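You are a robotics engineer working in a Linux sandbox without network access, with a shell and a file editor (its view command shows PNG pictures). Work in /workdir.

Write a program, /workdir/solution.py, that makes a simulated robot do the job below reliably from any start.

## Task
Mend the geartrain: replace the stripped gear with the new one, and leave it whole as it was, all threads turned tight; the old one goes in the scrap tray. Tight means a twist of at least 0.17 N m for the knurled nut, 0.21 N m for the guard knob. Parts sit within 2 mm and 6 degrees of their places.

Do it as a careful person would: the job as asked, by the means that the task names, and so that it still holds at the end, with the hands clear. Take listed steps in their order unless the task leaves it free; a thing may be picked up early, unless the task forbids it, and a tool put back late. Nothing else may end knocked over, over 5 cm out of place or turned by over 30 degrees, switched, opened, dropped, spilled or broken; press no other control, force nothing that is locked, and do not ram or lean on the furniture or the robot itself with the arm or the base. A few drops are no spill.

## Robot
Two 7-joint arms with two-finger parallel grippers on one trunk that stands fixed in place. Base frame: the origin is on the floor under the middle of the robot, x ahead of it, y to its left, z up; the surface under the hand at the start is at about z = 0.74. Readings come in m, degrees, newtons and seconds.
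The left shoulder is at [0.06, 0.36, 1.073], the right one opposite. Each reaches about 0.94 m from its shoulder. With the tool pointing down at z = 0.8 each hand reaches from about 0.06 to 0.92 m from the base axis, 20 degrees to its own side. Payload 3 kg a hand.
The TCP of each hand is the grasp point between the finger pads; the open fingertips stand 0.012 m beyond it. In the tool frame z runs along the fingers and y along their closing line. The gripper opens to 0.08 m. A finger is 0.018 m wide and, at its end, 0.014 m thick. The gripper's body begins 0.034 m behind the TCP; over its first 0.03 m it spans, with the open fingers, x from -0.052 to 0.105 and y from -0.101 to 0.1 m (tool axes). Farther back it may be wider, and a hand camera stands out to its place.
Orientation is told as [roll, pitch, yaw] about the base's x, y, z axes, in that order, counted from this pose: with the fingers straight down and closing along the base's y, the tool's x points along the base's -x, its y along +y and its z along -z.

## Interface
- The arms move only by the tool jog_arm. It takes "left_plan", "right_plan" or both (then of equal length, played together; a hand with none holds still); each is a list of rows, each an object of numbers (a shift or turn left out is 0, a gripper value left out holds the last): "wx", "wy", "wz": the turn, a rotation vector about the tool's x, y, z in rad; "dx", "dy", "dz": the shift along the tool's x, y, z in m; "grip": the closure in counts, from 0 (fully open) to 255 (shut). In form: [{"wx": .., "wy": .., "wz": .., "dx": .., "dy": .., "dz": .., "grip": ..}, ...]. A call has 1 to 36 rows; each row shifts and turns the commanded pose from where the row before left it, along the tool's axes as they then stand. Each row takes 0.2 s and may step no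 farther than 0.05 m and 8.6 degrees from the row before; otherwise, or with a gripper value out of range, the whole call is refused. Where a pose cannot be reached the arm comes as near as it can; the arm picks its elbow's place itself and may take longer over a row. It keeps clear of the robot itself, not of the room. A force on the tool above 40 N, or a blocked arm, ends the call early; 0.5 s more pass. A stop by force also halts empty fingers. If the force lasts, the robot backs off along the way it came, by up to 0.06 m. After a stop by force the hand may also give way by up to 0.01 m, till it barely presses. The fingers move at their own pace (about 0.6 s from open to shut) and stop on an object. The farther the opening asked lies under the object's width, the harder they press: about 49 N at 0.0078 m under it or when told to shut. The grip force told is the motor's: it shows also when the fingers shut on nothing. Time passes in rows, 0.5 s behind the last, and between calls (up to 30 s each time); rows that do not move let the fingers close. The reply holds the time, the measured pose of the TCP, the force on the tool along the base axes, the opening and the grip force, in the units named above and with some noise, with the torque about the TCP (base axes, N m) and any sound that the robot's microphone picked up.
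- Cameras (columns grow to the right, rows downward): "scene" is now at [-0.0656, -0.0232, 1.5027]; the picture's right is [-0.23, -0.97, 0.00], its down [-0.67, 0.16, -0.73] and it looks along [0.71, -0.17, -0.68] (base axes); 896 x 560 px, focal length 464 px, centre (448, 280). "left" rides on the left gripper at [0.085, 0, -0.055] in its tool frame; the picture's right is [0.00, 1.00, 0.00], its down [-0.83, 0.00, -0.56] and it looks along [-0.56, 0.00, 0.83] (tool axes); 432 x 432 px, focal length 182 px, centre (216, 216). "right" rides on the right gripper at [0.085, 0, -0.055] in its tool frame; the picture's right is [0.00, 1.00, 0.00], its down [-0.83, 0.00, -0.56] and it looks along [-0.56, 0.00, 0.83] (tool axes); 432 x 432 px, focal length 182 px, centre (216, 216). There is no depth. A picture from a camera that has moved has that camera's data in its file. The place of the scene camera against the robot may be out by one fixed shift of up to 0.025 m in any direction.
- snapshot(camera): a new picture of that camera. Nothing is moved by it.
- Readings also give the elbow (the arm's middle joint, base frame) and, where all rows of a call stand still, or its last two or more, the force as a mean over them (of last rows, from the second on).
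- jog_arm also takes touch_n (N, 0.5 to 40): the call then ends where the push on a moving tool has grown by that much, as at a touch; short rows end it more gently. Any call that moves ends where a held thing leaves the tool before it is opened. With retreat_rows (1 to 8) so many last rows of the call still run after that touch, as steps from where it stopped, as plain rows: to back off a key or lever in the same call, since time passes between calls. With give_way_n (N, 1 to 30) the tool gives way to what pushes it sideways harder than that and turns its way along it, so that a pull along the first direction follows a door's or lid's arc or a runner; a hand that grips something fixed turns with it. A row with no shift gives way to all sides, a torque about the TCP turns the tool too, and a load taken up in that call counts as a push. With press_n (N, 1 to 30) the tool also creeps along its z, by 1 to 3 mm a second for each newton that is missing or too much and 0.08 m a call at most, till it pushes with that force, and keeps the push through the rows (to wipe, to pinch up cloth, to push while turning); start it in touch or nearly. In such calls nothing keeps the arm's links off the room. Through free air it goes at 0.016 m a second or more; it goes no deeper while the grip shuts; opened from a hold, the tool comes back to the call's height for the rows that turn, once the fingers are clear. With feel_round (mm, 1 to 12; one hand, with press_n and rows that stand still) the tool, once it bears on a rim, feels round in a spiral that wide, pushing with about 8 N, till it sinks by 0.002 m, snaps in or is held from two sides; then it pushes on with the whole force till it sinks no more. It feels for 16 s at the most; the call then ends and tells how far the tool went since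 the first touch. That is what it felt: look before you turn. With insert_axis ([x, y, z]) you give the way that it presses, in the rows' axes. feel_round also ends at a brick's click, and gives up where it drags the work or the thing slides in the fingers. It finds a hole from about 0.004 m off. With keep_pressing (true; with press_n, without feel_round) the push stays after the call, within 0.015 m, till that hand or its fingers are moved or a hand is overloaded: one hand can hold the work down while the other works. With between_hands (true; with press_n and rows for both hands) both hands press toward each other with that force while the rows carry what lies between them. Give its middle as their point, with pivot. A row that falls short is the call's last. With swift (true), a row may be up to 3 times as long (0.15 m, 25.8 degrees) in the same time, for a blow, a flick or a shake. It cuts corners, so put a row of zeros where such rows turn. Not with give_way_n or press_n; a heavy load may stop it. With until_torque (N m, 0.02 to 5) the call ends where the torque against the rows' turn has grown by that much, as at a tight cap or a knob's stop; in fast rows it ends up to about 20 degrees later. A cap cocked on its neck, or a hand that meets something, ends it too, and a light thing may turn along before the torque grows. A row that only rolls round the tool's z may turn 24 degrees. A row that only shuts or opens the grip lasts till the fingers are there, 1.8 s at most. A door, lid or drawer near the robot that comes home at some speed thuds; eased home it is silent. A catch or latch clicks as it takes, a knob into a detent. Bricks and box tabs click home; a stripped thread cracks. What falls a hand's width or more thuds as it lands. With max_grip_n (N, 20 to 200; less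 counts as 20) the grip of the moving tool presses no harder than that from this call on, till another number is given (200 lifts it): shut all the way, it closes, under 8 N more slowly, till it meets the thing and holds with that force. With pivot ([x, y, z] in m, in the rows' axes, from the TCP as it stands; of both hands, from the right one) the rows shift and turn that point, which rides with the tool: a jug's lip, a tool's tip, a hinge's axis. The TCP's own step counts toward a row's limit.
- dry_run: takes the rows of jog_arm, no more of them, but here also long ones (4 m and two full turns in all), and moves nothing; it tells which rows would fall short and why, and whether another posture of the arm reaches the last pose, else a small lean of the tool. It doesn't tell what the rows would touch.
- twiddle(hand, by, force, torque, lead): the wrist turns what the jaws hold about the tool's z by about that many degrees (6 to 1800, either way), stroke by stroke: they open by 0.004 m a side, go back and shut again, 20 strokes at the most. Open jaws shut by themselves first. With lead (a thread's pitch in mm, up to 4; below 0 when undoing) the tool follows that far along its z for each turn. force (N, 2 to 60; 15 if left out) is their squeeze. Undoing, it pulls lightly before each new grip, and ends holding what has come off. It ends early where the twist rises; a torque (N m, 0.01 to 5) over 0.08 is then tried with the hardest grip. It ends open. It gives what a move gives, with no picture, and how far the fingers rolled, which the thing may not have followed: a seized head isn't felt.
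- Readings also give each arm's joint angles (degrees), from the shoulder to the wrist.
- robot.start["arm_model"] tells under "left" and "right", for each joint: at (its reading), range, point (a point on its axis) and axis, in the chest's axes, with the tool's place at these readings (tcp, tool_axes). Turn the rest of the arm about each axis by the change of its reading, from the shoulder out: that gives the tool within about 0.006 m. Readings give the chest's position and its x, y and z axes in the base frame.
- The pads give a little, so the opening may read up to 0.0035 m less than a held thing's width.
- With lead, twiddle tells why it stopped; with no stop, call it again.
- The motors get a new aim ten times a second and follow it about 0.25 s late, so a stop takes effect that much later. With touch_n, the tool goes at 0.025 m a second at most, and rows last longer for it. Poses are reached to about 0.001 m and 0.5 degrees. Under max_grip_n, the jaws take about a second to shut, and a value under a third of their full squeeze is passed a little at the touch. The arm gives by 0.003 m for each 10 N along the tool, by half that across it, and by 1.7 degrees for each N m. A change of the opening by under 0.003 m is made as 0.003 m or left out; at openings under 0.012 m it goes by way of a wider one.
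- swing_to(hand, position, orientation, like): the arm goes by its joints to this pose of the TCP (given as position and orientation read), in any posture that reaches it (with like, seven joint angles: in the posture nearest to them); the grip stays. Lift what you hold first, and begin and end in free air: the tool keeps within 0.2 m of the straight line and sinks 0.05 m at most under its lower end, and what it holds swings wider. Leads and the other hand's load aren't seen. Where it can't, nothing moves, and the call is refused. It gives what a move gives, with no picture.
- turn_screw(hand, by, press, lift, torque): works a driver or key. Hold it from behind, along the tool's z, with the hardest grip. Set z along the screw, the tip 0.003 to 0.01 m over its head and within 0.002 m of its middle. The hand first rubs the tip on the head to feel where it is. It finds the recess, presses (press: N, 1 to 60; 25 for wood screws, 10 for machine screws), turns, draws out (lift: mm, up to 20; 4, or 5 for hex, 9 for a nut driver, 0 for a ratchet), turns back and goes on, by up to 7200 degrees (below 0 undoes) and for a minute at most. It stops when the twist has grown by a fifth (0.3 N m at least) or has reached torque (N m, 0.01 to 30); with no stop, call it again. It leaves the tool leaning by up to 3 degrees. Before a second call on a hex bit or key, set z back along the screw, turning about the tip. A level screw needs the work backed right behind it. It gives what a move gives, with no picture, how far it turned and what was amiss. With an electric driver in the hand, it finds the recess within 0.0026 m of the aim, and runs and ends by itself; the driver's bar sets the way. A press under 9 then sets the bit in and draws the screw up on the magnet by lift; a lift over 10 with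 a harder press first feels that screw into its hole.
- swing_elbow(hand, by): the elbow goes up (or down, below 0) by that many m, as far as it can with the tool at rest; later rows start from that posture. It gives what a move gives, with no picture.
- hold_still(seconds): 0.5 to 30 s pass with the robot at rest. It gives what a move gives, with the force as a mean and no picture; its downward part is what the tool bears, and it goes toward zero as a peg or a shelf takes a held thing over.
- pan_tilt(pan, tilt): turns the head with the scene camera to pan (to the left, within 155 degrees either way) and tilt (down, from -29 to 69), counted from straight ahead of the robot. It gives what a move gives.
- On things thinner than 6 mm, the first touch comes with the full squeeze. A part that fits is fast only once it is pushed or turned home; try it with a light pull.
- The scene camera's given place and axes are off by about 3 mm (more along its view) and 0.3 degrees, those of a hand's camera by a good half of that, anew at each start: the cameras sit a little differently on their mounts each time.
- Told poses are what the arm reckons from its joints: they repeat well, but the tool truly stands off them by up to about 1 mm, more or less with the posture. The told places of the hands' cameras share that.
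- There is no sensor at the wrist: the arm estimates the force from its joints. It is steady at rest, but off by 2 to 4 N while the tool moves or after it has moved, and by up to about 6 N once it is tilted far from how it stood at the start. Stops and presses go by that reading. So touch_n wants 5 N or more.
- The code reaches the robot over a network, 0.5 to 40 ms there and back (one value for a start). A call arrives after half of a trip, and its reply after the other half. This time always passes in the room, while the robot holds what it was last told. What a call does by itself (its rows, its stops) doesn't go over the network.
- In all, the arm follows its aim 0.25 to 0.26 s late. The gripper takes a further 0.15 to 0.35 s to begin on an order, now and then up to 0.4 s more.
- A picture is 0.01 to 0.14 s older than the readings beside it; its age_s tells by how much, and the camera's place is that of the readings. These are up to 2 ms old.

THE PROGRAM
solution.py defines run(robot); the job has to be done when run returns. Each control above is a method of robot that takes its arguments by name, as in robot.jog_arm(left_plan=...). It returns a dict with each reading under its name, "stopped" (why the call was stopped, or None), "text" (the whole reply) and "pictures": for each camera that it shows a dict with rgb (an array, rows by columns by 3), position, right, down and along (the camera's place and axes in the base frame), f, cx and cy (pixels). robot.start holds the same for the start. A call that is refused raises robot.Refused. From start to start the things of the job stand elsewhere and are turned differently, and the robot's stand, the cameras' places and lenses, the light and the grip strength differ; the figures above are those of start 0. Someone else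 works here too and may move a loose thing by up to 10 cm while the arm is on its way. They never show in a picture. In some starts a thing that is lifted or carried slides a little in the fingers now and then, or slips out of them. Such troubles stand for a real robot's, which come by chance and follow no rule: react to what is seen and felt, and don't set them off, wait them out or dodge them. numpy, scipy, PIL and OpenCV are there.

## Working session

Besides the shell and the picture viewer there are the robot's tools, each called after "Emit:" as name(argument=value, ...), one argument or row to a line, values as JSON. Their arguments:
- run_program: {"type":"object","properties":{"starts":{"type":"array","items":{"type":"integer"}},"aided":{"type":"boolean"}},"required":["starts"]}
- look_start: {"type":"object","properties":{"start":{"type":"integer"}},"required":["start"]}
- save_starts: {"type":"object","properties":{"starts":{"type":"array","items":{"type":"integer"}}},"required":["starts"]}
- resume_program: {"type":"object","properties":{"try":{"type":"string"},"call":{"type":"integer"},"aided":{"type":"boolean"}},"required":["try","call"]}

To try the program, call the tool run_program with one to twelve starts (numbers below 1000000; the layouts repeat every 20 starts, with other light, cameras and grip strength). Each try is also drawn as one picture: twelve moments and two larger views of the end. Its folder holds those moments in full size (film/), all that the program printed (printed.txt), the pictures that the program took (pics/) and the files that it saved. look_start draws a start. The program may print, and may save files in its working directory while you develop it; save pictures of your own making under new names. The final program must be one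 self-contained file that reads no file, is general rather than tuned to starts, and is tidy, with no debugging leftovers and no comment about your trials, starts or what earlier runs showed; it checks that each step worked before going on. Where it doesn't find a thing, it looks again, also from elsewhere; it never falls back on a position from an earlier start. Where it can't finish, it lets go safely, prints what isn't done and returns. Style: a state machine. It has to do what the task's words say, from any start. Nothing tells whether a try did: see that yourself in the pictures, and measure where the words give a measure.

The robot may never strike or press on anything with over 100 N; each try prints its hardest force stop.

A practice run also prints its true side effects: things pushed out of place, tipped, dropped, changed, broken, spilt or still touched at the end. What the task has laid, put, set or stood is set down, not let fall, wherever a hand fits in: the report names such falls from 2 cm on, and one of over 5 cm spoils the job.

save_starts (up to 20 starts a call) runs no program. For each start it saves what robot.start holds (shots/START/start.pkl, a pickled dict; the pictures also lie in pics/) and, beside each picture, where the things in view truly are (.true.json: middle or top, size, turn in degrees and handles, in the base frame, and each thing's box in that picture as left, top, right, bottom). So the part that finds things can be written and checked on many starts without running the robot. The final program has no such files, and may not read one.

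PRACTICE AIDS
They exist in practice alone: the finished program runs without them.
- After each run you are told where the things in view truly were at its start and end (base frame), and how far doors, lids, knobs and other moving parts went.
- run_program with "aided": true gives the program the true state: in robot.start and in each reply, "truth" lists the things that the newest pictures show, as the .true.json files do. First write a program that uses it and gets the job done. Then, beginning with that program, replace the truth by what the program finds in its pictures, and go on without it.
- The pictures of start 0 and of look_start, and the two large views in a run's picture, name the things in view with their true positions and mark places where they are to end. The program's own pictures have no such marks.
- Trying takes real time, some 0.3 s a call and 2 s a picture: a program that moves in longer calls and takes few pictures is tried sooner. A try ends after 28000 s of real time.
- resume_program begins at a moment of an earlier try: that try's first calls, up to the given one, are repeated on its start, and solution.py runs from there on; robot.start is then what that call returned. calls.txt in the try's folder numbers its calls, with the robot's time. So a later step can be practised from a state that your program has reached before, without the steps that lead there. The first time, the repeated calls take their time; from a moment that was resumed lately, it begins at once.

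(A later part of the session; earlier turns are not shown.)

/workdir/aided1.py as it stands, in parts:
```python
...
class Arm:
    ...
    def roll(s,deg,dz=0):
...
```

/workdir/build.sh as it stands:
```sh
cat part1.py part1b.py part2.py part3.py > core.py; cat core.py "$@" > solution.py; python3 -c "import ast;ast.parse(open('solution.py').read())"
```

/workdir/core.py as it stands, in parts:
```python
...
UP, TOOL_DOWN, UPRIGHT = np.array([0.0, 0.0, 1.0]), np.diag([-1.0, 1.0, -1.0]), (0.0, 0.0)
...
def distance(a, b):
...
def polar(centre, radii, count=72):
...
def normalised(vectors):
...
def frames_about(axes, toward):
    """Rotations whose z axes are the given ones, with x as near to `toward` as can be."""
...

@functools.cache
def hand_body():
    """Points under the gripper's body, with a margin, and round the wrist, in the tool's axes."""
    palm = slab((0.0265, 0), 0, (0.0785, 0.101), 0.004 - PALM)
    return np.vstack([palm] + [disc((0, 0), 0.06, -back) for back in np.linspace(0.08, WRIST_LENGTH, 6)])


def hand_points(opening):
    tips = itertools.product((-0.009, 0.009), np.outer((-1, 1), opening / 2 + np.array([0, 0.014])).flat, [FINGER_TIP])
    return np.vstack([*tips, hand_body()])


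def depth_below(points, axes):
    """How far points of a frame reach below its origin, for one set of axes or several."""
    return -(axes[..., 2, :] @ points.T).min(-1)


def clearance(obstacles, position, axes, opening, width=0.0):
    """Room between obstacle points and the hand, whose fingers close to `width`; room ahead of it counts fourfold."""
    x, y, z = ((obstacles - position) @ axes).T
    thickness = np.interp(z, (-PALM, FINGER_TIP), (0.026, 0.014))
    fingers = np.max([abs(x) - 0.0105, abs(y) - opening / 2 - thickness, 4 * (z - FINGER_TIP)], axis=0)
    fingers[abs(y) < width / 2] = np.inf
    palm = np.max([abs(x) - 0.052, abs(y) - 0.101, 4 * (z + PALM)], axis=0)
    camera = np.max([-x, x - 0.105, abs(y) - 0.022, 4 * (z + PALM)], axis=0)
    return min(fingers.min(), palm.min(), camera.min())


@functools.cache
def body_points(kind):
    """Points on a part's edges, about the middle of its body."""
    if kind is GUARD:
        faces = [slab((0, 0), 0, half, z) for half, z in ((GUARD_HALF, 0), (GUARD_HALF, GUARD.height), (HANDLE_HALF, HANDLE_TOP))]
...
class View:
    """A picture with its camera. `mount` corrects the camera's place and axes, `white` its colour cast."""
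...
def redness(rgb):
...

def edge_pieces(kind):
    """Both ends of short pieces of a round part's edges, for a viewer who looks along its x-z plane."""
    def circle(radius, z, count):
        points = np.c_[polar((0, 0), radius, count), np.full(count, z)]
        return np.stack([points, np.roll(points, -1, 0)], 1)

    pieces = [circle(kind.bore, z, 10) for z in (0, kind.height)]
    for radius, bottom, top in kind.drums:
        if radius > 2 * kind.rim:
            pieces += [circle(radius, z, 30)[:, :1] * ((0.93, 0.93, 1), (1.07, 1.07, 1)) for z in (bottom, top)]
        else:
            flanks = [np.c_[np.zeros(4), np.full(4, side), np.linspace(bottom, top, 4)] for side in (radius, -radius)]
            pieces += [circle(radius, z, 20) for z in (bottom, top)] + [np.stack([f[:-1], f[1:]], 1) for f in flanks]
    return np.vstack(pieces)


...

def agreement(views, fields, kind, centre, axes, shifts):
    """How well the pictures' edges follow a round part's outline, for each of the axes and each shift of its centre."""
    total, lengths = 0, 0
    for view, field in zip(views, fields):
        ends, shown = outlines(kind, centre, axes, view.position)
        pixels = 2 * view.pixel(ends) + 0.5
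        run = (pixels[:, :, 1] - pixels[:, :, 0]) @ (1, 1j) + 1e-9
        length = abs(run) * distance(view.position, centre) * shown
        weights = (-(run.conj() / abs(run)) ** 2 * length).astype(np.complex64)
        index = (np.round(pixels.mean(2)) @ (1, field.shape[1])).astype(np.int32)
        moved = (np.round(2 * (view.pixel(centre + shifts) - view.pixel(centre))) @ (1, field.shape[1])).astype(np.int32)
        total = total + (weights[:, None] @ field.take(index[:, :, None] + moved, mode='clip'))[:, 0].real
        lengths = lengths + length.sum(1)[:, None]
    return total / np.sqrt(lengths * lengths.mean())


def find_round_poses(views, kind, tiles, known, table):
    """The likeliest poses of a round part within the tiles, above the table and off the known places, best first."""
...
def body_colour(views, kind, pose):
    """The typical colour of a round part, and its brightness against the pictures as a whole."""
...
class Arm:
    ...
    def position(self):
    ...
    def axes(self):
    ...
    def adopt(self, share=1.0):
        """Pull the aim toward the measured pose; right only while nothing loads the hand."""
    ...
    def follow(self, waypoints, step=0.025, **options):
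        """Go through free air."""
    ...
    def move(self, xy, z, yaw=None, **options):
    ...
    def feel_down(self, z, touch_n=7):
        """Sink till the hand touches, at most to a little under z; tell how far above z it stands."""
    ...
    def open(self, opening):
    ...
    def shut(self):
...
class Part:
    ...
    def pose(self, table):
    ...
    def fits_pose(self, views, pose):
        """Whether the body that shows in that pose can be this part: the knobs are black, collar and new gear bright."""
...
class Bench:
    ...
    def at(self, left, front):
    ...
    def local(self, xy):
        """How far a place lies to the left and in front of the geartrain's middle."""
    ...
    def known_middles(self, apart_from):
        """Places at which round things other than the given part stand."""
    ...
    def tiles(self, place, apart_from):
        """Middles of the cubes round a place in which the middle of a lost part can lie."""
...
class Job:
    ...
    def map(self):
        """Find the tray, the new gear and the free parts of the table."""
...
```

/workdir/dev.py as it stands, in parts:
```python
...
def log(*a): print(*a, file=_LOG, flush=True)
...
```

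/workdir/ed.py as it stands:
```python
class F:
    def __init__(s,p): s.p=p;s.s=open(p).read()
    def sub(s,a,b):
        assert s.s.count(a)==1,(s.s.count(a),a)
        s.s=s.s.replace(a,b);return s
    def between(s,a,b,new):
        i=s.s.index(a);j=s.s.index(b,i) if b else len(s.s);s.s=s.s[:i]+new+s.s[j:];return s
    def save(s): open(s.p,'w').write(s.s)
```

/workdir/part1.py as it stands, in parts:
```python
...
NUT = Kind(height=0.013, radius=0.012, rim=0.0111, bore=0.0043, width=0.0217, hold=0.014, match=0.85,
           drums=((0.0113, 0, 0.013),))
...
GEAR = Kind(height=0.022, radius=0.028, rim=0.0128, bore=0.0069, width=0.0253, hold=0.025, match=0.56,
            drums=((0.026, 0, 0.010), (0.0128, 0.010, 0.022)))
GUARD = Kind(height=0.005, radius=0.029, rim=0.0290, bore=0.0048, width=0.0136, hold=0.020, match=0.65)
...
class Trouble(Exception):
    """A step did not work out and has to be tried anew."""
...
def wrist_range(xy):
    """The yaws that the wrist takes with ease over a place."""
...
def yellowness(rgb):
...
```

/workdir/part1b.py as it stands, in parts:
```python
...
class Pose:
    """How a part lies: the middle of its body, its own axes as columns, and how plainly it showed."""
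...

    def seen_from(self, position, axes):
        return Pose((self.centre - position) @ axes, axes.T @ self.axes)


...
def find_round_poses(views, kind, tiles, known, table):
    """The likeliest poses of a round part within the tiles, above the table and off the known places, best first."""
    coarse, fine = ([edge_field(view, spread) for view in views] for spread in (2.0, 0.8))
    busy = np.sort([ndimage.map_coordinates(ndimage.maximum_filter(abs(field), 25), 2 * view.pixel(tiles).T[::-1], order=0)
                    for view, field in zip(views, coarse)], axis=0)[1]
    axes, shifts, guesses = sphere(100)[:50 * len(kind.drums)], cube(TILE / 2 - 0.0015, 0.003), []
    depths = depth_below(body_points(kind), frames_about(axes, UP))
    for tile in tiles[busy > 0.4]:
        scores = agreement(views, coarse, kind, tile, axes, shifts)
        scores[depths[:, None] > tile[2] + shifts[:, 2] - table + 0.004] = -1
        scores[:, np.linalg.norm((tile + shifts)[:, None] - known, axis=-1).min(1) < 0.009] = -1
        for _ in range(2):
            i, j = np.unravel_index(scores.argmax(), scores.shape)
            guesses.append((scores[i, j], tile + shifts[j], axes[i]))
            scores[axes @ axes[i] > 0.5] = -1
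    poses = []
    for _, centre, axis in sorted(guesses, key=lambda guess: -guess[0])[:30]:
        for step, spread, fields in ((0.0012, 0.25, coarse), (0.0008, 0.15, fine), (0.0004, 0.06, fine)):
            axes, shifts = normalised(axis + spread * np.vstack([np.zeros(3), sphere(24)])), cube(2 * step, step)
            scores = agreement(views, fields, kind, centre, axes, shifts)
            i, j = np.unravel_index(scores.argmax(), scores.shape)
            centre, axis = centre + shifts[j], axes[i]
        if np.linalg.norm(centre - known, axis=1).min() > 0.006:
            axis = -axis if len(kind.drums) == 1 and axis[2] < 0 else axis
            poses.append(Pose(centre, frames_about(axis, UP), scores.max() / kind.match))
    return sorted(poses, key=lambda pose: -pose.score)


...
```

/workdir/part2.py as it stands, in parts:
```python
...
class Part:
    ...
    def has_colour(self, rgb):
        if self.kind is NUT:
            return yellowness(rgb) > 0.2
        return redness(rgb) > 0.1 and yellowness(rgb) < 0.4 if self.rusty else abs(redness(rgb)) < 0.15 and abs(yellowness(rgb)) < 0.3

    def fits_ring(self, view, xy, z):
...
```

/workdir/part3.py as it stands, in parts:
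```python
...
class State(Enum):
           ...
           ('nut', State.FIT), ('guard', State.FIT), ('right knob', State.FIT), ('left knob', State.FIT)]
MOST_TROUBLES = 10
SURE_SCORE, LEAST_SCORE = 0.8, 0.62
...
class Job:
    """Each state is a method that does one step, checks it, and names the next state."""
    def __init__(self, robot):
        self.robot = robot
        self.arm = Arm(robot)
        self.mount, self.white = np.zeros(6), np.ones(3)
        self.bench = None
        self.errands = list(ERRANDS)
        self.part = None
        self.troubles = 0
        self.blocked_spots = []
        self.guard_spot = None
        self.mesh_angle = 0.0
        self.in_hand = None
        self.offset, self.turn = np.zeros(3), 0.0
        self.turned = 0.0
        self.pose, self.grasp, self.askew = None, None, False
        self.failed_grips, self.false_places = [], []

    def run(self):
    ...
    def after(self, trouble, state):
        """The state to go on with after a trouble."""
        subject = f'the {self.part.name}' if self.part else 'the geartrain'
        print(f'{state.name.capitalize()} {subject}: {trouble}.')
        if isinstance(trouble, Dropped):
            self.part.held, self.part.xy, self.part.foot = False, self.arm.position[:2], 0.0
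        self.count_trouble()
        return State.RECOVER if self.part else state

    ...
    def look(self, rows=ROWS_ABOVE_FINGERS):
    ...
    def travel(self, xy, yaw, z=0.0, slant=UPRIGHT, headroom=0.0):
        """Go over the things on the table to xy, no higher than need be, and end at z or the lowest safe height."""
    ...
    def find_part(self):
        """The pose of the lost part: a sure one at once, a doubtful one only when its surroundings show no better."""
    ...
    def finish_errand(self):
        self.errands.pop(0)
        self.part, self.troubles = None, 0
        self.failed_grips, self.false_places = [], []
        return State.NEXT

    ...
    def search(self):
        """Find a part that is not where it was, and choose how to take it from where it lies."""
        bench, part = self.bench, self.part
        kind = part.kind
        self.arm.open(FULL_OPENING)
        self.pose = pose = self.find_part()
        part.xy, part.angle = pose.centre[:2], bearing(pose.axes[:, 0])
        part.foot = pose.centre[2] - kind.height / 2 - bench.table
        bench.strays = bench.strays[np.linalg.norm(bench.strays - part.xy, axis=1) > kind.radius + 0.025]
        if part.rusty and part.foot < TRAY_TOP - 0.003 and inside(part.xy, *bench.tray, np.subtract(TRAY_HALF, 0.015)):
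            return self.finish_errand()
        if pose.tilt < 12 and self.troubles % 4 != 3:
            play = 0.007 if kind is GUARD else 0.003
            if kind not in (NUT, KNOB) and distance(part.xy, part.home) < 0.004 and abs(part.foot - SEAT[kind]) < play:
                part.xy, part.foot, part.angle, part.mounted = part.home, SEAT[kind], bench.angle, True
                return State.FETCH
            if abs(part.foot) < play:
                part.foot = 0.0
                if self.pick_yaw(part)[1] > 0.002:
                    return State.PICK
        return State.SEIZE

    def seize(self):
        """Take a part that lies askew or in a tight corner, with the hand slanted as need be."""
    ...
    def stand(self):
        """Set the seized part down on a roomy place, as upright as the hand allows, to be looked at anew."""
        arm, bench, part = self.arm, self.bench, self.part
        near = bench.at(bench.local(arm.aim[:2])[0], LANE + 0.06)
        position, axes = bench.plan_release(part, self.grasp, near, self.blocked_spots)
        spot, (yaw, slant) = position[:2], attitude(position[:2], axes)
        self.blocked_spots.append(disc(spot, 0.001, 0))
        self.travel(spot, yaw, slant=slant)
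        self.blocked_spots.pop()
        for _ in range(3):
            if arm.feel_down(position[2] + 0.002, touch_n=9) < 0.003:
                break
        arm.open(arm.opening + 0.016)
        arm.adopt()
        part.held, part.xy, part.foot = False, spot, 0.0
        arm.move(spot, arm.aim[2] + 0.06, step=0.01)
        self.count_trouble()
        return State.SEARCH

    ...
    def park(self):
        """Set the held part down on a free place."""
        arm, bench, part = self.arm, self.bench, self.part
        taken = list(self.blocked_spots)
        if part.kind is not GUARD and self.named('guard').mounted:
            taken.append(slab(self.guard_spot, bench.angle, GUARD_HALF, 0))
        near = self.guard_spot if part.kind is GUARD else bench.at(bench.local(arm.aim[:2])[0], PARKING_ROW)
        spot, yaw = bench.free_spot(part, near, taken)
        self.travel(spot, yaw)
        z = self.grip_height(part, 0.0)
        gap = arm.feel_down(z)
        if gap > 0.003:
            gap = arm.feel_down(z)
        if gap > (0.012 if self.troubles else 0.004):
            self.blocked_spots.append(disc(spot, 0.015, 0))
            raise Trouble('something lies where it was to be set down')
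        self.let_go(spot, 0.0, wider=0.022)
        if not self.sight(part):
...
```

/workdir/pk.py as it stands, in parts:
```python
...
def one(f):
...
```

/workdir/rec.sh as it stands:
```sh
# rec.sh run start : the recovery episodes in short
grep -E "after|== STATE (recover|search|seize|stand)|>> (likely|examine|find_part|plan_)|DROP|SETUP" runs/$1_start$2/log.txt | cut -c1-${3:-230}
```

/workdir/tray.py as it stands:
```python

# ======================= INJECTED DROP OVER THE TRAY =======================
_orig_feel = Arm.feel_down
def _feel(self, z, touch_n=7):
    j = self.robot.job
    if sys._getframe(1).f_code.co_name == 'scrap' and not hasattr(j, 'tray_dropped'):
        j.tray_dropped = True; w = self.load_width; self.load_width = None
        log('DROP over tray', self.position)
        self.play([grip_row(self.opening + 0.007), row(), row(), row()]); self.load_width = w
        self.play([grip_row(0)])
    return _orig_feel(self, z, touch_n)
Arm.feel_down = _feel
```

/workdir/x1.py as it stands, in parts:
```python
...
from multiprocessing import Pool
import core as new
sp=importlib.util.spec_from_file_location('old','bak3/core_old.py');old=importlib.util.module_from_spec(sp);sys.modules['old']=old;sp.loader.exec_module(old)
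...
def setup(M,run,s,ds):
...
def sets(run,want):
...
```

View /workdir/view/a.png

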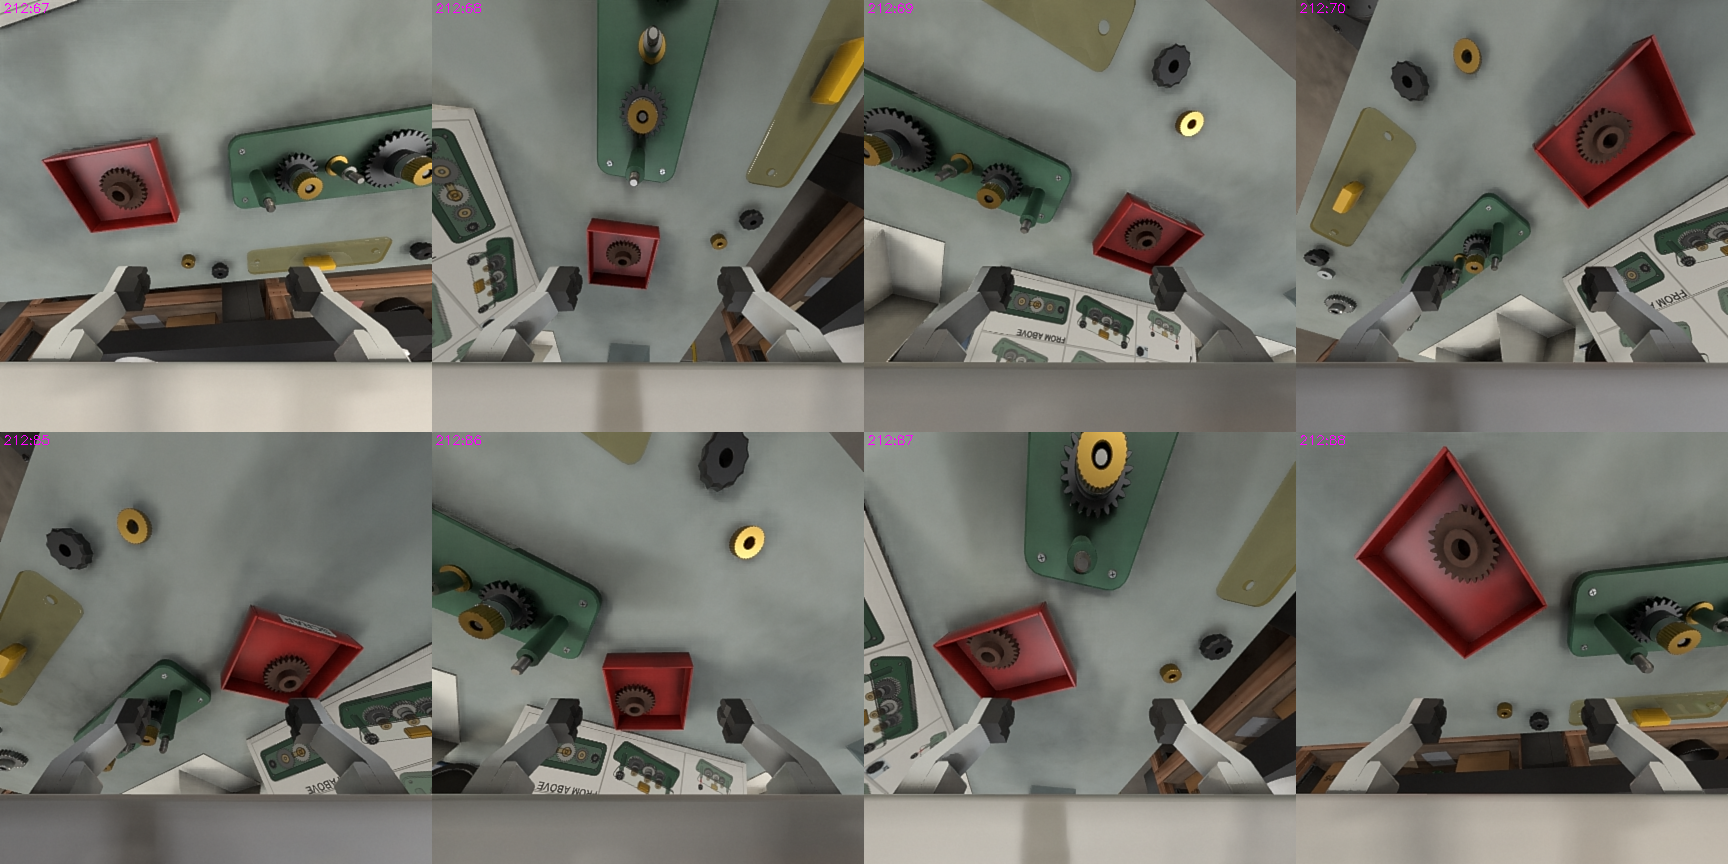

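```bash
cd /workdir && cat > e4.py <<'EOF'
from ed import F
F('part1b.py').between("def edge_pieces(kind):","def agreement(",'''@functools.cache
def edge_pieces(kind):
    """Short pieces of a round part's edges, for a viewer in its x-z plane: both ends, and which lie on a toothed face."""
    def circle(radius, z, count):
        points = np.c_[polar((0, 0), radius, count), np.full(count, z)]
        return np.stack([points, np.roll(points, -1, 0)], 1)

    pieces, on_face = [circle(kind.bore, z, 10) for z in (0, kind.height)], []
    for radius, bottom, top in kind.drums:
        if radius > 2 * kind.rim:
            on_face = [circle(radius, z, 30)[:, :1] * ((0.93, 0.93, 1), (1.07, 1.07, 1)) for z in (bottom, top)]
            pieces.append(circle(1.09 * radius, (bottom + top) / 2, 30)[:, :1] + np.outer((-0.002, 0.002), UP))
        else:
            flanks = [np.c_[np.zeros(4), np.full(4, side), np.linspace(bottom, top, 4)] for side in (radius, -radius)]
            pieces += [circle(radius, z, 20) for z in (bottom, top)] + [np.stack([f[:-1], f[1:]], 1) for f in flanks]
    ends = np.vstack(pieces + on_face)
    return ends, np.arange(len(ends)) >= len(np.vstack(pieces))


def outlines(kind, centre, axes, camera):
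    """The edge pieces of a round part at `centre` for each of the axes, and how well (0 to 1) the camera sees them."""
    (pieces, on_face), sight = edge_pieces(kind), normalised(camera - centre)
    frames = frames_about(axes, sight)
    rays = pieces.mean(1)[None, :, None] + (sight @ frames)[:, None, None] * np.arange(0.001, 0.04, 0.0025)[:, None]
    reach, z = np.hypot(rays[..., 0], rays[..., 1]), rays[..., 2]
    hidden = [(reach < radius + (0.002 if radius > 2 * kind.rim else -0.0003)) & (z > bottom + 0.0001) & (z < top - 0.0001)
              for radius, bottom, top in kind.drums]
    shown = ~np.any(hidden, axis=(0, 3)) * np.where(on_face, abs(axes @ sight)[:, None], 1)
    return centre + np.einsum('pek,ajk->apej', pieces - (0, 0, kind.height / 2), frames), shown


''').save()
EOF
cp core.py bak3/core_old.py; python3 e4.py; sh build.sh; cat > x2.py <<'EOF'
from x1 import *
def go(e):
    run,s,fs=e;ds=[one(f) for f in fs];out=''
    place=np.mean([d['p'][:2]-0.02*d['R'][:2,0] for d in ds],0)
    for M in MS:
        r=setup(M,run,s,ds)
        if not r: return None
        b,part,me,t=r
        if b.local(place)[1]<-.1: return None
        views=[M.View(d['pic'],d['mount'],d['white'],262) for d in ds]
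        pl=me[:2] if abs(place-me[:2]).max()<.07 else place
        if run=='020' and s=='212' and fs[0].split('/')[-1][:3]=='067': pl=np.array([.674,.013])
        poses=[p for p in M.find_round_poses(views,part.kind,b.tiles(pl,part),b.known_middles(part),b.table) if part.fits_pose(views,p) and b.local(p.centre[:2])[1]>-.12]
        T=[p for p in poses if M.distance(p.centre,me)<.004 and min(abs(p.tilt-t['tilt']),abs(180-p.tilt-t['tilt']) if len(part.kind.drums)==1 else 99)<20];Fa=[p for p in poses if p not in T] if 0 else [p for p in poses if M.distance(p.centre,me)>.01]
        c=lambda p:f"{p.score:.2f} r{M.redness(M.body_colour(views,part.kind,p)[0]):.2f}"
        out+=f" | T {c(T[0]) if T else '-':10} F {c(Fa[0]) if Fa else '-':10}"+(' !' if T and poses[0] is not T[0] else '  ')
    return f"{run} {s} {fs[0].split('/')[-1][:3]} {part.name[:3]} {str((b.local(me[:2])*1e3).round().astype(int)):11} z{(me[2]-.74)*1e3:.0f} t{t['tilt']:<3}"+out
MS=(old,new) if sys.argv[2]=='2' else (new,)
if __name__=='__main__':
    D=[e for run in sys.argv[3:] for e in sets(run,sys.argv[1])]
    with Pool(2) as p: print(*filter(None,p.map(go,D,1)),sep='\n')
EOF
export OMP_NUM_THREADS=1; time python3 x2.py gear 2 020 > x2_020.txt; cat x2_020.txt
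```

```text
020 200 145 str [11 31]     z43 t56  | T 0.85 r0.31 F 0.45 r0.26   | T 0.87 r0.33 F 0.45 r0.17  
020 200 152 str [-194   92] z11 t0   | T 0.87 r0.36 F 0.43 r0.32   | T 0.86 r0.33 F 0.39 r0.36  
020 200 163 str [257   6]   z15 t0   | T -          F 0.76 r0.38   | T -          F 0.48 r0.96  
020 200 167 str [257   6]   z15 t0   | T -          F -            | T -          F 0.36 r0.12  
020 200 171 str [257   6]   z15 t0   | T 0.86 r0.37 F 0.80 r1.28   | T 0.87 r0.34 F 0.49 r0.41  
020 200 183 new [ 3 26]     z46 t65  | T 0.82 r0.02 F 0.61 r-0.10   | T 0.83 r0.03 F 0.44 r0.03  
020 200 190 new [-193   92] z11 t0   | T 0.96 r0.03 F 0.33 r0.04   | T 0.87 r0.04 F 0.37 r0.02  
020 212 067 str [258  -4]   z15 t0   | T -          F 1.00 r0.29   | T -          F 0.50 r0.76  
020 212 074 str [221 -73]   z15 t0   | T -          F 0.97 r0.19   | T -          F 0.57 r0.70  
020 212 081 str [215 -76]   z15 t0   | T -          F 0.85 r0.16   | T -          F 0.64 r0.83  
020 212 085 str [215 -76]   z15 t0   | T -          F 0.76 r0.89   | T -          F 0.55 r1.10  
020 212 096 new [ 7 -1]     z31 t0   | T -          F 0.54 r-0.00   | T -          F 0.38 r-0.08  
020 212 100 new [ 7 -1]     z31 t0   | T 0.75 r0.02 F 0.50 r0.00   | T 0.66 r0.04 F 0.48 r0.04  
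020 214 147 str [260   3]   z15 t0   | T -          F 1.09 r0.21   | T -          F 0.51 r0.51  
020 214 154 str [221 -71]   z15 t0   | T -          F 0.86 r0.44   | T -          F 0.56 r0.57  
020 214 161 str [216 -73]   z15 t0   | T -          F 0.79 r0.38   | T -          F 0.49 r0.84  
020 214 168 str [217 -75]   z15 t0   | T -          F 0.82 r0.44   | T -          F 0.51 r0.64  
020 214 175 str [204 -90]   z15 t0   | T -          F 0.77 r0.18   | T -          F 0.52 r1.09  
020 216 057 str [9 1]       z31 t0   | T 0.77 r0.18 F 0.53 r0.26   | T 0.73 r0.22 F 0.41 r0.14  
020 216 066 str [258  -2]   z15 t0   | T -          F 0.92 r0.37   | T -          F 0.40 r0.39  
020 216 073 str [212  55]   z15 t0   | T 0.97 r0.41 F 0.80 r0.44   | T 0.95 r0.38 F 0.57 r0.75  
020 216 084 new [-16  71]   z19 t18  | T 1.03 r0.05 F 0.50 r0.02   | T 0.98 r0.03 F 0.39 r-0.08  
020 216 091 new [-289  141] z11 t0   | T 0.99 r0.04 F 0.35 r-0.01   | T 0.94 r0.02 F 0.36 r0.04  
020 217 076 str [ 9 64]     z21 t22  | T 0.88 r0.32 F 0.47 r0.28   | T 0.92 r0.32 F 0.41 r0.31  
020 217 083 str [-320  142] z11 t0   | T 0.92 r0.35 F 0.33 r0.29   | T 0.94 r0.35 F 0.36 r0.32  
020 217 095 str [259  -1]   z15 t0   | T -          F 0.71 r0.26   | T -          F 0.45 r0.98  
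020 217 099 str [259  -1]   z15 t0   | T 0.96 r0.35 F 0.83 r0.45   | T 0.91 r0.40 F 0.57 r1.01  
real	4m14.096s
user	7m7.608s
sys	1m1.420s
```

```bash
cd /workdir && cat > e5.py <<'EOF'
from ed import F
F('part2.py').sub("""        return redness(rgb) > 0.1 and yellowness(rgb) < 0.4 if self.rusty else abs(redness(rgb)) < 0.15 and abs(yellowness(rgb)) < 0.3
""","""        if self.rusty:
            return 0.1 < redness(rgb) < 0.62 and yellowness(rgb) < 0.4
        return abs(redness(rgb)) < 0.15 and abs(yellowness(rgb)) < 0.3
""").save()
EOF
python3 e5.py; sh build.sh; export OMP_NUM_THREADS=1; (timeout 560 python3 x2.py gear 1 018 019 > x2_018.txt; grep -v "T -  " x2_018.txt; echo; grep "T -  " x2_018.txt | awk '{print $(NF-1)}' | sort -r | head -12 | tr '\n' ' ')
```

```text
(no output)
```

```bash
cd /workdir && export OMP_NUM_THREADS=1; cp core.py core_x.py; sed 's/import core as new/import core_x as new/' -i x1.py; nohup python3 x2.py gear 1 018 019 > x2_018.txt 2>&1 &
cd /workdir; for s in 200 212 214 216 217; do echo "== $s"; grep -E "DROP guard|find_part|plan_grip" runs/020_start$s/log.txt | grep -A3 "DROP guard" | cut -c1-130 | head -9; done; sh rec.sh 020 213 150 | head -12
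```

```text
== 200
DROP guard local [0.0, 28.0] z 120
   >> find_part c [0.6386, -0.2264, 0.781] axis [-0.84, -0.0, 0.54] tilt 58 score 1.01 cpu 1.8
   >> plan_grip p [0.6192, -0.2265, 0.7938] o [0.0, 55.0, -180.0] w 0.0420 cpu 0.1
   >> find_part c [0.5348, -0.5492, 0.7406] axis [-0.01, 0.0, 1.0] tilt 1 score 0.93 cpu 1.7
--
DROP guard local [1.0, 45.0] z 119
   >> find_part c [0.5985, -0.2385, 0.752] axis [-0.23, 0.0, 0.97] tilt 13 score 1.34 cpu 2.1
   >> plan_grip p [0.5947, -0.2384, 0.7691] o [-0.0, -10.0, 1.0] w 0.0420 cpu 0.0
   >> find_part c [0.5387, -0.2299, 0.7408] axis [0.0, -0.0, 1.0] tilt 0 score 0.86 cpu 2.1
== 212
DROP guard local [-0.0, 30.0] z 120
   >> find_part c [0.5955, -0.1329, 0.7525] axis [-0.23, -0.0, 0.97] tilt 13 score 1.29 cpu 1.9
   >> plan_grip p [0.5917, -0.1329, 0.7696] o [0.0, -10.0, -1.0] w 0.0420 cpu 0.0
   >> find_part c [0.5264, -0.1304, 0.7444] axis [0.12, -0.0, 0.99] tilt 7 score 1.00 cpu 1.8
--
DROP guard local [-1.0, 41.0] z 120
   >> find_part c [0.5987, -0.1214, 0.7526] axis [-0.26, 0.0, 0.97] tilt 15 score 1.33 cpu 1.7
   >> plan_grip p [0.5945, -0.1214, 0.7696] o [-0.0, -10.0, 0.0] w 0.0420 cpu 0.0
   >> find_part c [0.5399, -0.1298, 0.7448] axis [0.12, -0.0, 0.99] tilt 7 score 1.00 cpu 1.7
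== 214
DROP guard local [-1.0, 42.0] z 120
   >> find_part c [0.6099, -0.223, 0.7583] axis [-0.48, -0.01, 0.88] tilt 29 score 1.44 cpu 1.7
   >> plan_grip p [0.6017, -0.2232, 0.7738] o [0.0, -25.0, 1.0] w 0.0420 cpu 0.0
   >> find_part c [0.5355, -0.5499, 0.7459] axis [0.04, 0.0, 1.0] tilt 2 score 0.96 cpu 1.7
== 216
DROP guard local [-1.0, 42.0] z 119
   >> find_part c [0.6466, -0.1239, 0.7534] axis [-0.23, -0.01, 0.97] tilt 14 score 1.39 cpu 2.0
   >> plan_grip p [0.6427, -0.124, 0.7705] o [0.0, -10.0, 0.0] w 0.0420 cpu 0.1
   >> find_part c [0.6186, -0.4213, 0.7466] axis [-0.02, 0.0, 1.0] tilt 1 score 1.02 cpu 1.9
--
DROP guard local [-0.0, 45.0] z 121
   >> find_part c [0.6329, -0.1305, 0.7458] axis [0.12, -0.01, 0.99] tilt 7 score 1.00 cpu 1.6
   >> plan_grip p [0.6349, -0.1306, 0.7631] o [0.0, 5.0, -3.0] w 0.0420 cpu 0.0
   >> find_part c [0.6192, -0.4192, 0.7467] axis [0.02, 0.0, 1.0] tilt 1 score 1.02 cpu 1.7
== 217
DROP guard local [0.0, 54.0] z 119
   >> find_part c [0.6461, -0.1348, 0.7525] axis [-0.22, 0.0, 0.98] tilt 13 score 1.23 cpu 1.8
   >> plan_grip p [0.6425, -0.1348, 0.7696] o [-1.0, -10.0, 3.0] w 0.0420 cpu 0.0
   >> find_part c [0.6237, -0.4085, 0.7425] axis [-0.02, 0.01, 1.0] tilt 2 score 0.95 cpu 1.8
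--
DROP guard local [1.0, 44.0] z 120
   >> find_part c [0.6412, -0.1273, 0.7513] axis [-0.21, -0.01, 0.98] tilt 12 score 1.24 cpu 1.7
   >> plan_grip p [0.6377, -0.1274, 0.7684] o [0.0, -10.0, 0.0] w 0.0420 cpu 0.0
   >> find_part c [0.585, -0.1294, 0.7442] axis [0.13, -0.0, 0.99] tilt 7 score 0.94 cpu 1.8
DROP left knob local [96.0, 52.0] z 114
   > after State.RECOVER
== STATE recover left knob
== STATE search left knob
   >> likely_places [[0.716, 0.06], [0.709, 0.161], [0.716, -0.03], [0.689, -0.168], [0.84, 0.255]] cpu 0.3
   >> examine [] cpu 11.4
   >> examine [] cpu 6.1
   >> examine [] cpu 12.4
   >> examine [] cpu 7.4
   >> likely_places [[0.711, 0.161], [0.716, 0.06]] cpu 0.3
   >> likely_places [[0.719, -0.167], [0.809, -0.12], [0.716, -0.03], [0.538, -0.215], [0.783, 0.122], [0.716, -0.12], [0.716, 0.06]] cpu 0.3
   >> examine [] cpu 9.6
```

```bash
cd /workdir && cat > e6.py <<'EOF'
from ed import F
F('part1b.py').sub("""            axis = -axis if len(kind.drums) == 1 and axis[2] < 0 else axis
""","").sub('''    def seen_from(self, position, axes):
''','''    def flipped(self):
        return Pose(self.centre, self.axes * (1, -1, -1), self.score)

    def seen_from(self, position, axes):
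''').save()
F('part3.py').sub("MOST_TROUBLES = 10","MOST_TROUBLES = 14")\
.sub("""        self.pose, self.grasp, self.askew = None, None, False
""","""        self.pose, self.grasp, self.askew = None, None, False
        self.top_side = UP
""").sub("""            self.part.held, self.part.xy, self.part.foot = False, self.arm.position[:2], 0.0
""","""            self.part.held, self.part.xy, self.part.foot, self.top_side = False, self.arm.position[:2], 0.0, UP
""").sub("""        self.part, self.troubles = None, 0
""","""        self.part, self.troubles, self.top_side = None, 0, UP
""").sub("""        self.pose = pose = self.find_part()
""","""        pose = self.find_part()
        alike_both_ways = len(kind.drums) == 1
        self.pose = pose = pose.flipped() if alike_both_ways and pose.axes[:, 2] @ self.top_side < 0 else pose
""").sub("""        part.held, part.xy, part.foot = False, spot, 0.0
        arm.move(spot, arm.aim[2] + 0.06, step=0.01)
""","""        part.held, part.xy, part.foot, self.top_side = False, spot, 0.0, axes @ self.grasp.axes[:, 2]
        arm.move(spot, arm.aim[2] + 0.06, step=0.01)
""").sub("        if gap > (0.012 if self.troubles else 0.004):","        if gap > 0.004 + 0.006 * self.troubles:")\
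.sub("""            gap = arm.feel_down(z)
            if gap > 0.0013 and kind is GEAR""","""            gap = arm.feel_down(z)
            if gap < -0.0035 and kind is NUT:
                self.grasp, self.askew = self.grasp.flipped(), True
                raise Trouble('it slides over its thread, so it has to be turned over')
            if gap > 0.0013 and kind is GEAR""").save()
EOF
python3 e6.py; cat > flip.py <<'EOF'

# ======================= INJECTED FLIPS =======================
_orig_park = Job.park
def _park(self):
    part, arm, bench = self.part, self.arm, self.bench
    done = self.__dict__.setdefault('flipped', set())
    r = _orig_park(self)
    if part.name in done or part.name not in ('guard', 'nut'): return r
    done.add(part.name); keep = self.part, self.troubles; self.part = part; log('SETUP flip', part.name)
    if part.kind is GUARD:
        side = 1 if int(self.robot.start['pictures']['right']['rgb'].sum()) % 2 else -1
        yaw = bench.facing + (0 if side > 0 else 180)
        if not wrist_range(part.xy)[0] - 35 < yaw < wrist_range(part.xy)[1] + 35: yaw = bench.facing
        arm.open(0.058); self.travel(part.xy, yaw, 0.81, (0, -35)); arm.move(part.xy, bench.table + 0.021, step=0.005, touch_n=12); arm.shut()
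        goal = bench.at(0, 0.105); arm.move(part.xy, 0.86)
        arm.follow([np.r_[goal if yaw == bench.facing else part.xy, 0.86, yaw, 0, 62]]); arm.feel_down(bench.table + 0.033); arm.open(0.06); arm.adopt(); arm.move(arm.aim[:2], 0.88)
        self.travel(goal, bench.facing, 0.9); self.look(); self.errands.insert(0, ('guard', State.PARK)); self.part = part; part.xy = goal
        return State.SEARCH
    self.pose = part.pose(bench.table).flipped()
    for k in range(2):
        self.seize(); self.stand()
        if k == 0:
            s = self.search()
            if s is not State.SEIZE: break
    self.top_side = UP; self.errands.insert(0, ('nut', State.PARK)); self.troubles = 0; log('SETUP done')
    return State.SEARCH
Job.park = _park
EOF
sh build.sh dev.py flip.py tray.py; sleep 200; grep -v "T -  " x2_018.txt; echo; grep "T -  " x2_018.txt | awk '{print $(NF-1)}' | sort -r | head -12 | tr '\n' ' '
```

```text
(no output)
```

Emit:
run_program(
  starts=[212,221,222,224],
  aided=true,
)

```text
start 212: the program ran to its end; ended at 878 s after 533 calls; force stops 1, the hardest at 40 N; side effects: none; picture: runs/021_start212/film.png
truly, at the start (base frame, m): small gear middle [0.665, -0.076, 0.771], turned -90.0 degrees; thrust collar middle [0.665, -0.076, 0.786], turned -90.0 degrees; new gear middle [0.572, -0.426, 0.751], turned -3.0 degrees; thrust collar middle [0.665, -0.122, 0.786], turned -90.0 degrees; large gear middle [0.665, -0.176, 0.771], turned -90.0 degrees; thrust collar middle [0.665, -0.176, 0.786], turned -90.0 degrees; gear guard middle [0.665, -0.13, 0.828], turned -90.0 degrees; knurled nut middle [0.665, -0.076, 0.797], turned -90.0 degrees; knurled nut middle [0.665, -0.122, 0.797], turned -90.0 degrees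; knurled nut middle [0.665, -0.176, 0.797], turned -90.0 degrees; guard knob middle [0.665, -0.034, 0.829], turned -90.0 degrees; guard knob middle [0.665, -0.226, 0.829], turned -90.0 degrees; stripped gear middle [0.665, -0.122, 0.771], turned -90.0 degrees; scrap tray top [0.67, 0.13, 0.744], turned -90.0 degrees; scrap tray middle [0.67, 0.13, 0.754], turned -90.0 degrees; gear leaflet middle [0.918, 0.166, 0.873], turned -86.0 degrees
truly, at the end (base frame, m): small gear middle [0.665, -0.076, 0.771], turned -90.0 degrees; thrust collar middle [0.665, -0.076, 0.786], turned -90.0 degrees; new gear middle [0.572, -0.426, 0.751], turned -3.0 degrees; thrust collar middle [0.665, -0.122, 0.786], turned -90.0 degrees; large gear middle [0.665, -0.176, 0.771], turned -90.0 degrees; thrust collar middle [0.665, -0.176, 0.786], turned -90.0 degrees; gear guard middle [0.5, -0.129, 0.754], turned -90.0 degrees; knurled nut middle [0.665, -0.076, 0.797], turned -90.0 degrees; knurled nut middle [0.665, -0.122, 0.797], turned -92.0 degrees; knurled nut middle [0.665, -0.176, 0.797], turned -90.0 degrees; guard knob middle [0.501, 0.03, 0.749], turned 153.0 degrees; guard knob middle [0.568, -0.329, 0.749], turned -172.0 degrees; stripped gear middle [0.665, -0.122, 0.771], turned -90.0 degrees; scrap tray top [0.67, 0.13, 0.744], turned -90.0 degrees; scrap tray middle [0.67, 0.13, 0.754], turned -90.0 degrees; gear leaflet middle [0.918, 0.166, 0.873], turned -86.0 degrees
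Park the guard: the hand did not get where it was going.
Park the collar: the hand did not get where it was going.
Recover the collar: it slipped out of the fingers.
Stopped, because the collar lies where the fingers cannot get at it. Not done: park the collar, scrap the stripped gear, fit the new gear, fit the collar, fit the nut, fit the guard, fit the right knob, fit the left knob.

start 221: the program ran to its end; ended at 705 s after 419 calls; force stops 0; side effects: none; picture: runs/021_start221/film.png
truly, at the start (base frame, m): small gear middle [0.615, 0.024, 0.771], turned -90.0 degrees; thrust collar middle [0.615, 0.024, 0.786], turned -90.0 degrees; new gear middle [0.619, -0.242, 0.751], turned -174.0 degrees; thrust collar middle [0.615, -0.022, 0.786], turned -90.0 degrees; large gear middle [0.615, -0.076, 0.771], turned -90.0 degrees; thrust collar middle [0.615, -0.076, 0.786], turned -90.0 degrees; gear guard middle [0.615, -0.03, 0.828], turned -90.0 degrees; knurled nut middle [0.615, 0.024, 0.797], turned -90.0 degrees; knurled nut middle [0.615, -0.022, 0.797], turned -90.0 degrees; knurled nut middle [0.615, -0.076, 0.797], turned -90.0 degrees; guard knob middle [0.615, 0.066, 0.829], turned -90.0 degrees; guard knob middle [0.615, -0.126, 0.829], turned -90.0 degrees; stripped gear middle [0.615, -0.022, 0.771], turned -90.0 degrees; scrap tray top [0.62, 0.23, 0.744], turned -90.0 degrees; scrap tray middle [0.62, 0.23, 0.754], turned -90.0 degrees; gear leaflet middle [0.815, 0.288, 0.873], turned -94.0 degrees
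truly, at the end (base frame, m): small gear middle [0.615, 0.024, 0.771], turned -90.0 degrees; thrust collar middle [0.615, 0.024, 0.786], turned -90.0 degrees; new gear middle [0.619, -0.242, 0.751], turned -174.0 degrees; thrust collar middle [0.615, -0.022, 0.786], turned -90.0 degrees; large gear middle [0.615, -0.076, 0.771], turned -90.0 degrees; thrust collar middle [0.615, -0.076, 0.786], turned -90.0 degrees; gear guard middle [0.45, -0.031, 0.754], turned -90.0 degrees; knurled nut middle [0.615, 0.024, 0.797], turned -90.0 degrees; knurled nut middle [0.615, -0.022, 0.797], turned -91.0 degrees; knurled nut middle [0.615, -0.076, 0.797], turned -90.0 degrees; guard knob middle [0.45, 0.13, 0.749], turned 143.0 degrees; guard knob middle [0.45, -0.191, 0.749], turned 158.0 degrees; stripped gear middle [0.615, -0.022, 0.771], turned -90.0 degrees; scrap tray top [0.62, 0.23, 0.744], turned -90.0 degrees; scrap tray middle [0.62, 0.23, 0.754], turned -90.0 degrees; gear leaflet middle [0.815, 0.288, 0.873], turned -94.0 degrees
Park the guard: the hand did not get where it was going.
Park the collar: it slipped out of the fingers.
Stopped, because the collar lies where the fingers cannot get at it. Not done: park the collar, scrap the stripped gear, fit the new gear, fit the collar, fit the nut, fit the guard, fit the right knob, fit the left knob.

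start 222: the program ran to its end; ended at 627 s after 367 calls; force stops 1, the hardest at 40 N; side effects: none; picture: runs/021_start222/film.png
truly, at the start (base frame, m): small gear middle [0.715, -0.126, 0.771], turned -90.0 degrees; new gear middle [0.57, -0.159, 0.751], turned 38.0 degrees; large gear middle [0.715, -0.226, 0.771], turned -90.0 degrees; gear guard middle [0.715, -0.18, 0.828], turned -90.0 degrees; knurled nut middle [0.715, -0.126, 0.797], turned -90.0 degrees; knurled nut middle [0.715, -0.172, 0.797], turned -90.0 degrees; knurled nut middle [0.715, -0.226, 0.797], turned -90.0 degrees; guard knob middle [0.715, -0.084, 0.829], turned -90.0 degrees; guard knob middle [0.715, -0.276, 0.829], turned -90.0 degrees; stripped gear middle [0.715, -0.172, 0.771], turned -90.0 degrees; scrap tray top [0.72, 0.08, 0.744], turned -90.0 degrees
truly, at the end (base frame, m): small gear middle [0.715, -0.126, 0.771], turned -90.0 degrees; thrust collar middle [0.715, -0.126, 0.786], turned -90.0 degrees; new gear middle [0.57, -0.159, 0.751], turned 38.0 degrees; thrust collar middle [0.715, -0.172, 0.786], turned -90.0 degrees; large gear middle [0.715, -0.226, 0.771], turned -90.0 degrees; thrust collar middle [0.715, -0.226, 0.786], turned -90.0 degrees; gear guard middle [0.545, -0.31, 0.754], turned -90.0 degrees; knurled nut middle [0.715, -0.126, 0.797], turned -90.0 degrees; knurled nut middle [0.715, -0.172, 0.797], turned -92.0 degrees; knurled nut middle [0.715, -0.226, 0.797], turned -90.0 degrees; guard knob middle [0.57, -0.04, 0.749], turned 174.0 degrees; guard knob middle [0.549, -0.091, 0.749], turned 132.0 degrees; stripped gear middle [0.715, -0.172, 0.771], turned -90.0 degrees; scrap tray top [0.72, 0.08,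 0.744], turned -90.0 degrees; scrap tray middle [0.72, 0.08, 0.754], turned -90.0 degrees; gear leaflet middle [0.933, 0.065, 0.873], turned -94.0 degrees
Park the guard: the hand did not get where it was going.
Park the collar: the hand did not get where it was going.
Recover the collar: it slipped out of the fingers.
Stopped, because the collar lies where the fingers cannot get at it. Not done: park the collar, scrap the stripped gear, fit the new gear, fit the collar, fit the nut, fit the guard, fit the right knob, fit the left knob.

start 224: the program ran to its end; ended at 586 s after 349 calls; force stops 1, the hardest at 40 N; side effects: none; picture: runs/021_start224/film.png
truly, at the start (base frame, m): small gear middle [0.715, -0.126, 0.771], turned -90.0 degrees; new gear middle [0.767, -0.401, 0.751], turned 152.0 degrees; large gear middle [0.715, -0.226, 0.771], turned -90.0 degrees; thrust collar middle [0.715, -0.226, 0.786], turned -90.0 degrees; gear guard middle [0.715, -0.18, 0.828], turned -90.0 degrees; knurled nut middle [0.715, -0.126, 0.797], turned -90.0 degrees; knurled nut middle [0.715, -0.172, 0.797], turned -90.0 degrees; knurled nut middle [0.715, -0.226, 0.797], turned -90.0 degrees; guard knob middle [0.715, -0.084, 0.829], turned -90.0 degrees; guard knob middle [0.715, -0.276, 0.829], turned -90.0 degrees; stripped gear middle [0.715, -0.172, 0.771], turned -90.0 degrees; scrap tray top [0.72, 0.08, 0.744], turned -90.0 degrees; scrap tray middle [0.72, 0.08, 0.754], turned -90.0 degrees
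truly, at the end (base frame, m): small gear middle [0.715, -0.126, 0.771], turned -90.0 degrees; thrust collar middle [0.715, -0.126, 0.786], turned -90.0 degrees; new gear middle [0.767, -0.401, 0.751], turned 152.0 degrees; thrust collar middle [0.715, -0.172, 0.786], turned -90.0 degrees; large gear middle [0.715, -0.226, 0.771], turned -90.0 degrees; thrust collar middle [0.715, -0.226, 0.786], turned -90.0 degrees; gear guard middle [0.551, -0.18, 0.754], turned -90.0 degrees; knurled nut middle [0.715, -0.126, 0.797], turned -90.0 degrees; knurled nut middle [0.715, -0.172, 0.797], turned -91.0 degrees; knurled nut middle [0.715, -0.226, 0.797], turned -90.0 degrees; guard knob middle [0.551, -0.019, 0.749], turned 156.0 degrees; guard knob middle [0.551, -0.34, 0.749], turned 173.0 degrees; stripped gear middle [0.715, -0.172, 0.771], turned -90.0 degrees; scrap tray top [0.72, 0.08, 0.744], turned -90.0 degrees; scrap tray middle [0.72, 0.08, 0.754], turned -90.0 degrees; fuse cover middle [0.67, 0.545, 0.776], turned -90.0 degrees
Park the guard: the hand did not get where it was going.
Pick the collar: it is caught.
Recover the collar: it slipped out of the fingers.
Stopped, because the collar lies where the fingers cannot get at it. Not done: park the collar, scrap the stripped gear, fit the new gear, fit the collar, fit the nut, fit the guard, fit the right knob, fit the left knob.
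```

```bash
cd /workdir; grep -v "T -  " x2_018.txt; echo; grep "T -  " x2_018.txt | awk '{print $(NF-1)}' | sort -r | head -12 | tr '\n' ' '
```

```text
018 201 105 new [-193   80] z11 t0   | T 0.95 r0.04 F 0.36 r-0.00  
018 202 059 str [153  79]   z11 t0   | T 0.98 r0.33 F 0.39 r0.30  
018 202 075 new [ 23 144]   z11 t0   | T 0.97 r0.01 F 0.35 r0.00  
018 203 093 str [31 80]     z11 t0   | T 0.98 r0.37 F 0.41 r0.29  
018 203 108 new [-273  103] z11 t0   | T 0.91 r0.00 F 0.40 r0.03  
018 203 118 new [-89  80]   z11 t0   | T 0.91 r0.01 F 0.39 r0.01  
018 205 067 new [-183  -75] z11 t0   | T 0.81 r0.04 F 0.41 r0.02  
018 205 071 new [-183  -75] z11 t0   | T 0.97 r0.04 F 0.38 r-0.05  
018 205 089 new [-183  -45] z11 t0   | T 0.93 r0.03 F 0.45 r-0.15  
018 206 090 new [ 7 25]     z46 t61  | T 0.84 r0.04 F 0.44 r0.01  
018 206 125 new [-292  140] z11 t0   | T 0.98 r0.01 F 0.35 r0.06  
018 210 053 str [ 7 76]     z11 t0   | T 0.99 r0.31 F 0.40 r0.26  
018 210 129 new [-301   81] z11 t0   | T 0.97 r0.03 F 0.35 r0.02  
018 211 103 str [-3 37]     z28 t7   | T 1.05 r0.34 F 0.43 r0.12  
018 211 110 str [-3 37]     z28 t7   | T 1.04 r0.34 F 0.39 r0.11  
018 211 117 str [-293  139] z11 t0   | T 0.90 r0.33 F 0.36 r0.30  
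018 211 124 str [-291  140] z11 t0   | T 0.93 r0.31 F 0.31 r0.32  
019 200 098 str [ 2 68]     z20 t21  | T 0.89 r0.32 F 0.34 r0.29  
019 200 102 str [ 2 68]     z20 t21  | T 0.89 r0.32 F 0.46 r0.29  
019 200 106 str [ 2 68]     z20 t21  | T 0.84 r0.31 F 0.45 r0.31  
019 200 114 str [ 2 68]     z20 t21  | T 0.96 r0.31 F 0.40 r0.32  
019 200 177 str [-292  143] z11 t0   | T 0.94 r0.30 F 0.38 r0.32  
019 200 195 new [  5 106]   z11 t0   | T 0.89 r0.03 F 0.35 r-0.14  
019 216 057 str [9 1]       z31 t0   | T 0.67 r0.29 F 0.37 r0.28  
019 216 061 str [9 1]       z31 t0   | T 0.63 r0.22 F 0.46 r0.24  
019 216 111 new [ 14 110]   z11 t180 | T 0.90 r0.05 F 0.32 r-0.00  
019 216 118 new [-290  134] z28 t90  | T 0.77 r0.02 F 0.46 r0.02  
019 216 137 new [-290  134] z28 t90  | T 0.83 r0.03 F 0.45 r0.02  
019 219 075 new [ 5 22]     z46 t67  | T 0.85 r0.03 F 0.42 r0.02  
019 219 099 new [ 5 22]     z46 t67  | T 0.81 r0.03 F 0.51 r-0.11  
019 219 142 new [ 5 22]     z46 t67  | T 0.89 r0.04 F 0.44 r-0.06  
019 219 162 new [ 5 22]     z46 t67  | T 0.85 r0.03 F 0.57 r0.04  
019 219 169 new [ 5 22]     z46 t67  | T 0.86 r0.03 F 0.42 r0.05  
019 219 197 new [ 5 22]     z46 t67  | T 0.84 r0.04 F 0.53 r-0.02  
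019 219 204 new [ 5 22]     z46 t67  | T 0.91 r0.02 F 0.40 r0.04  
019 219 259 new [-299  139] z11 t0   | T 0.98 r0.05 F 0.35 r0.02  

F F F F F F F F F F F F 
```

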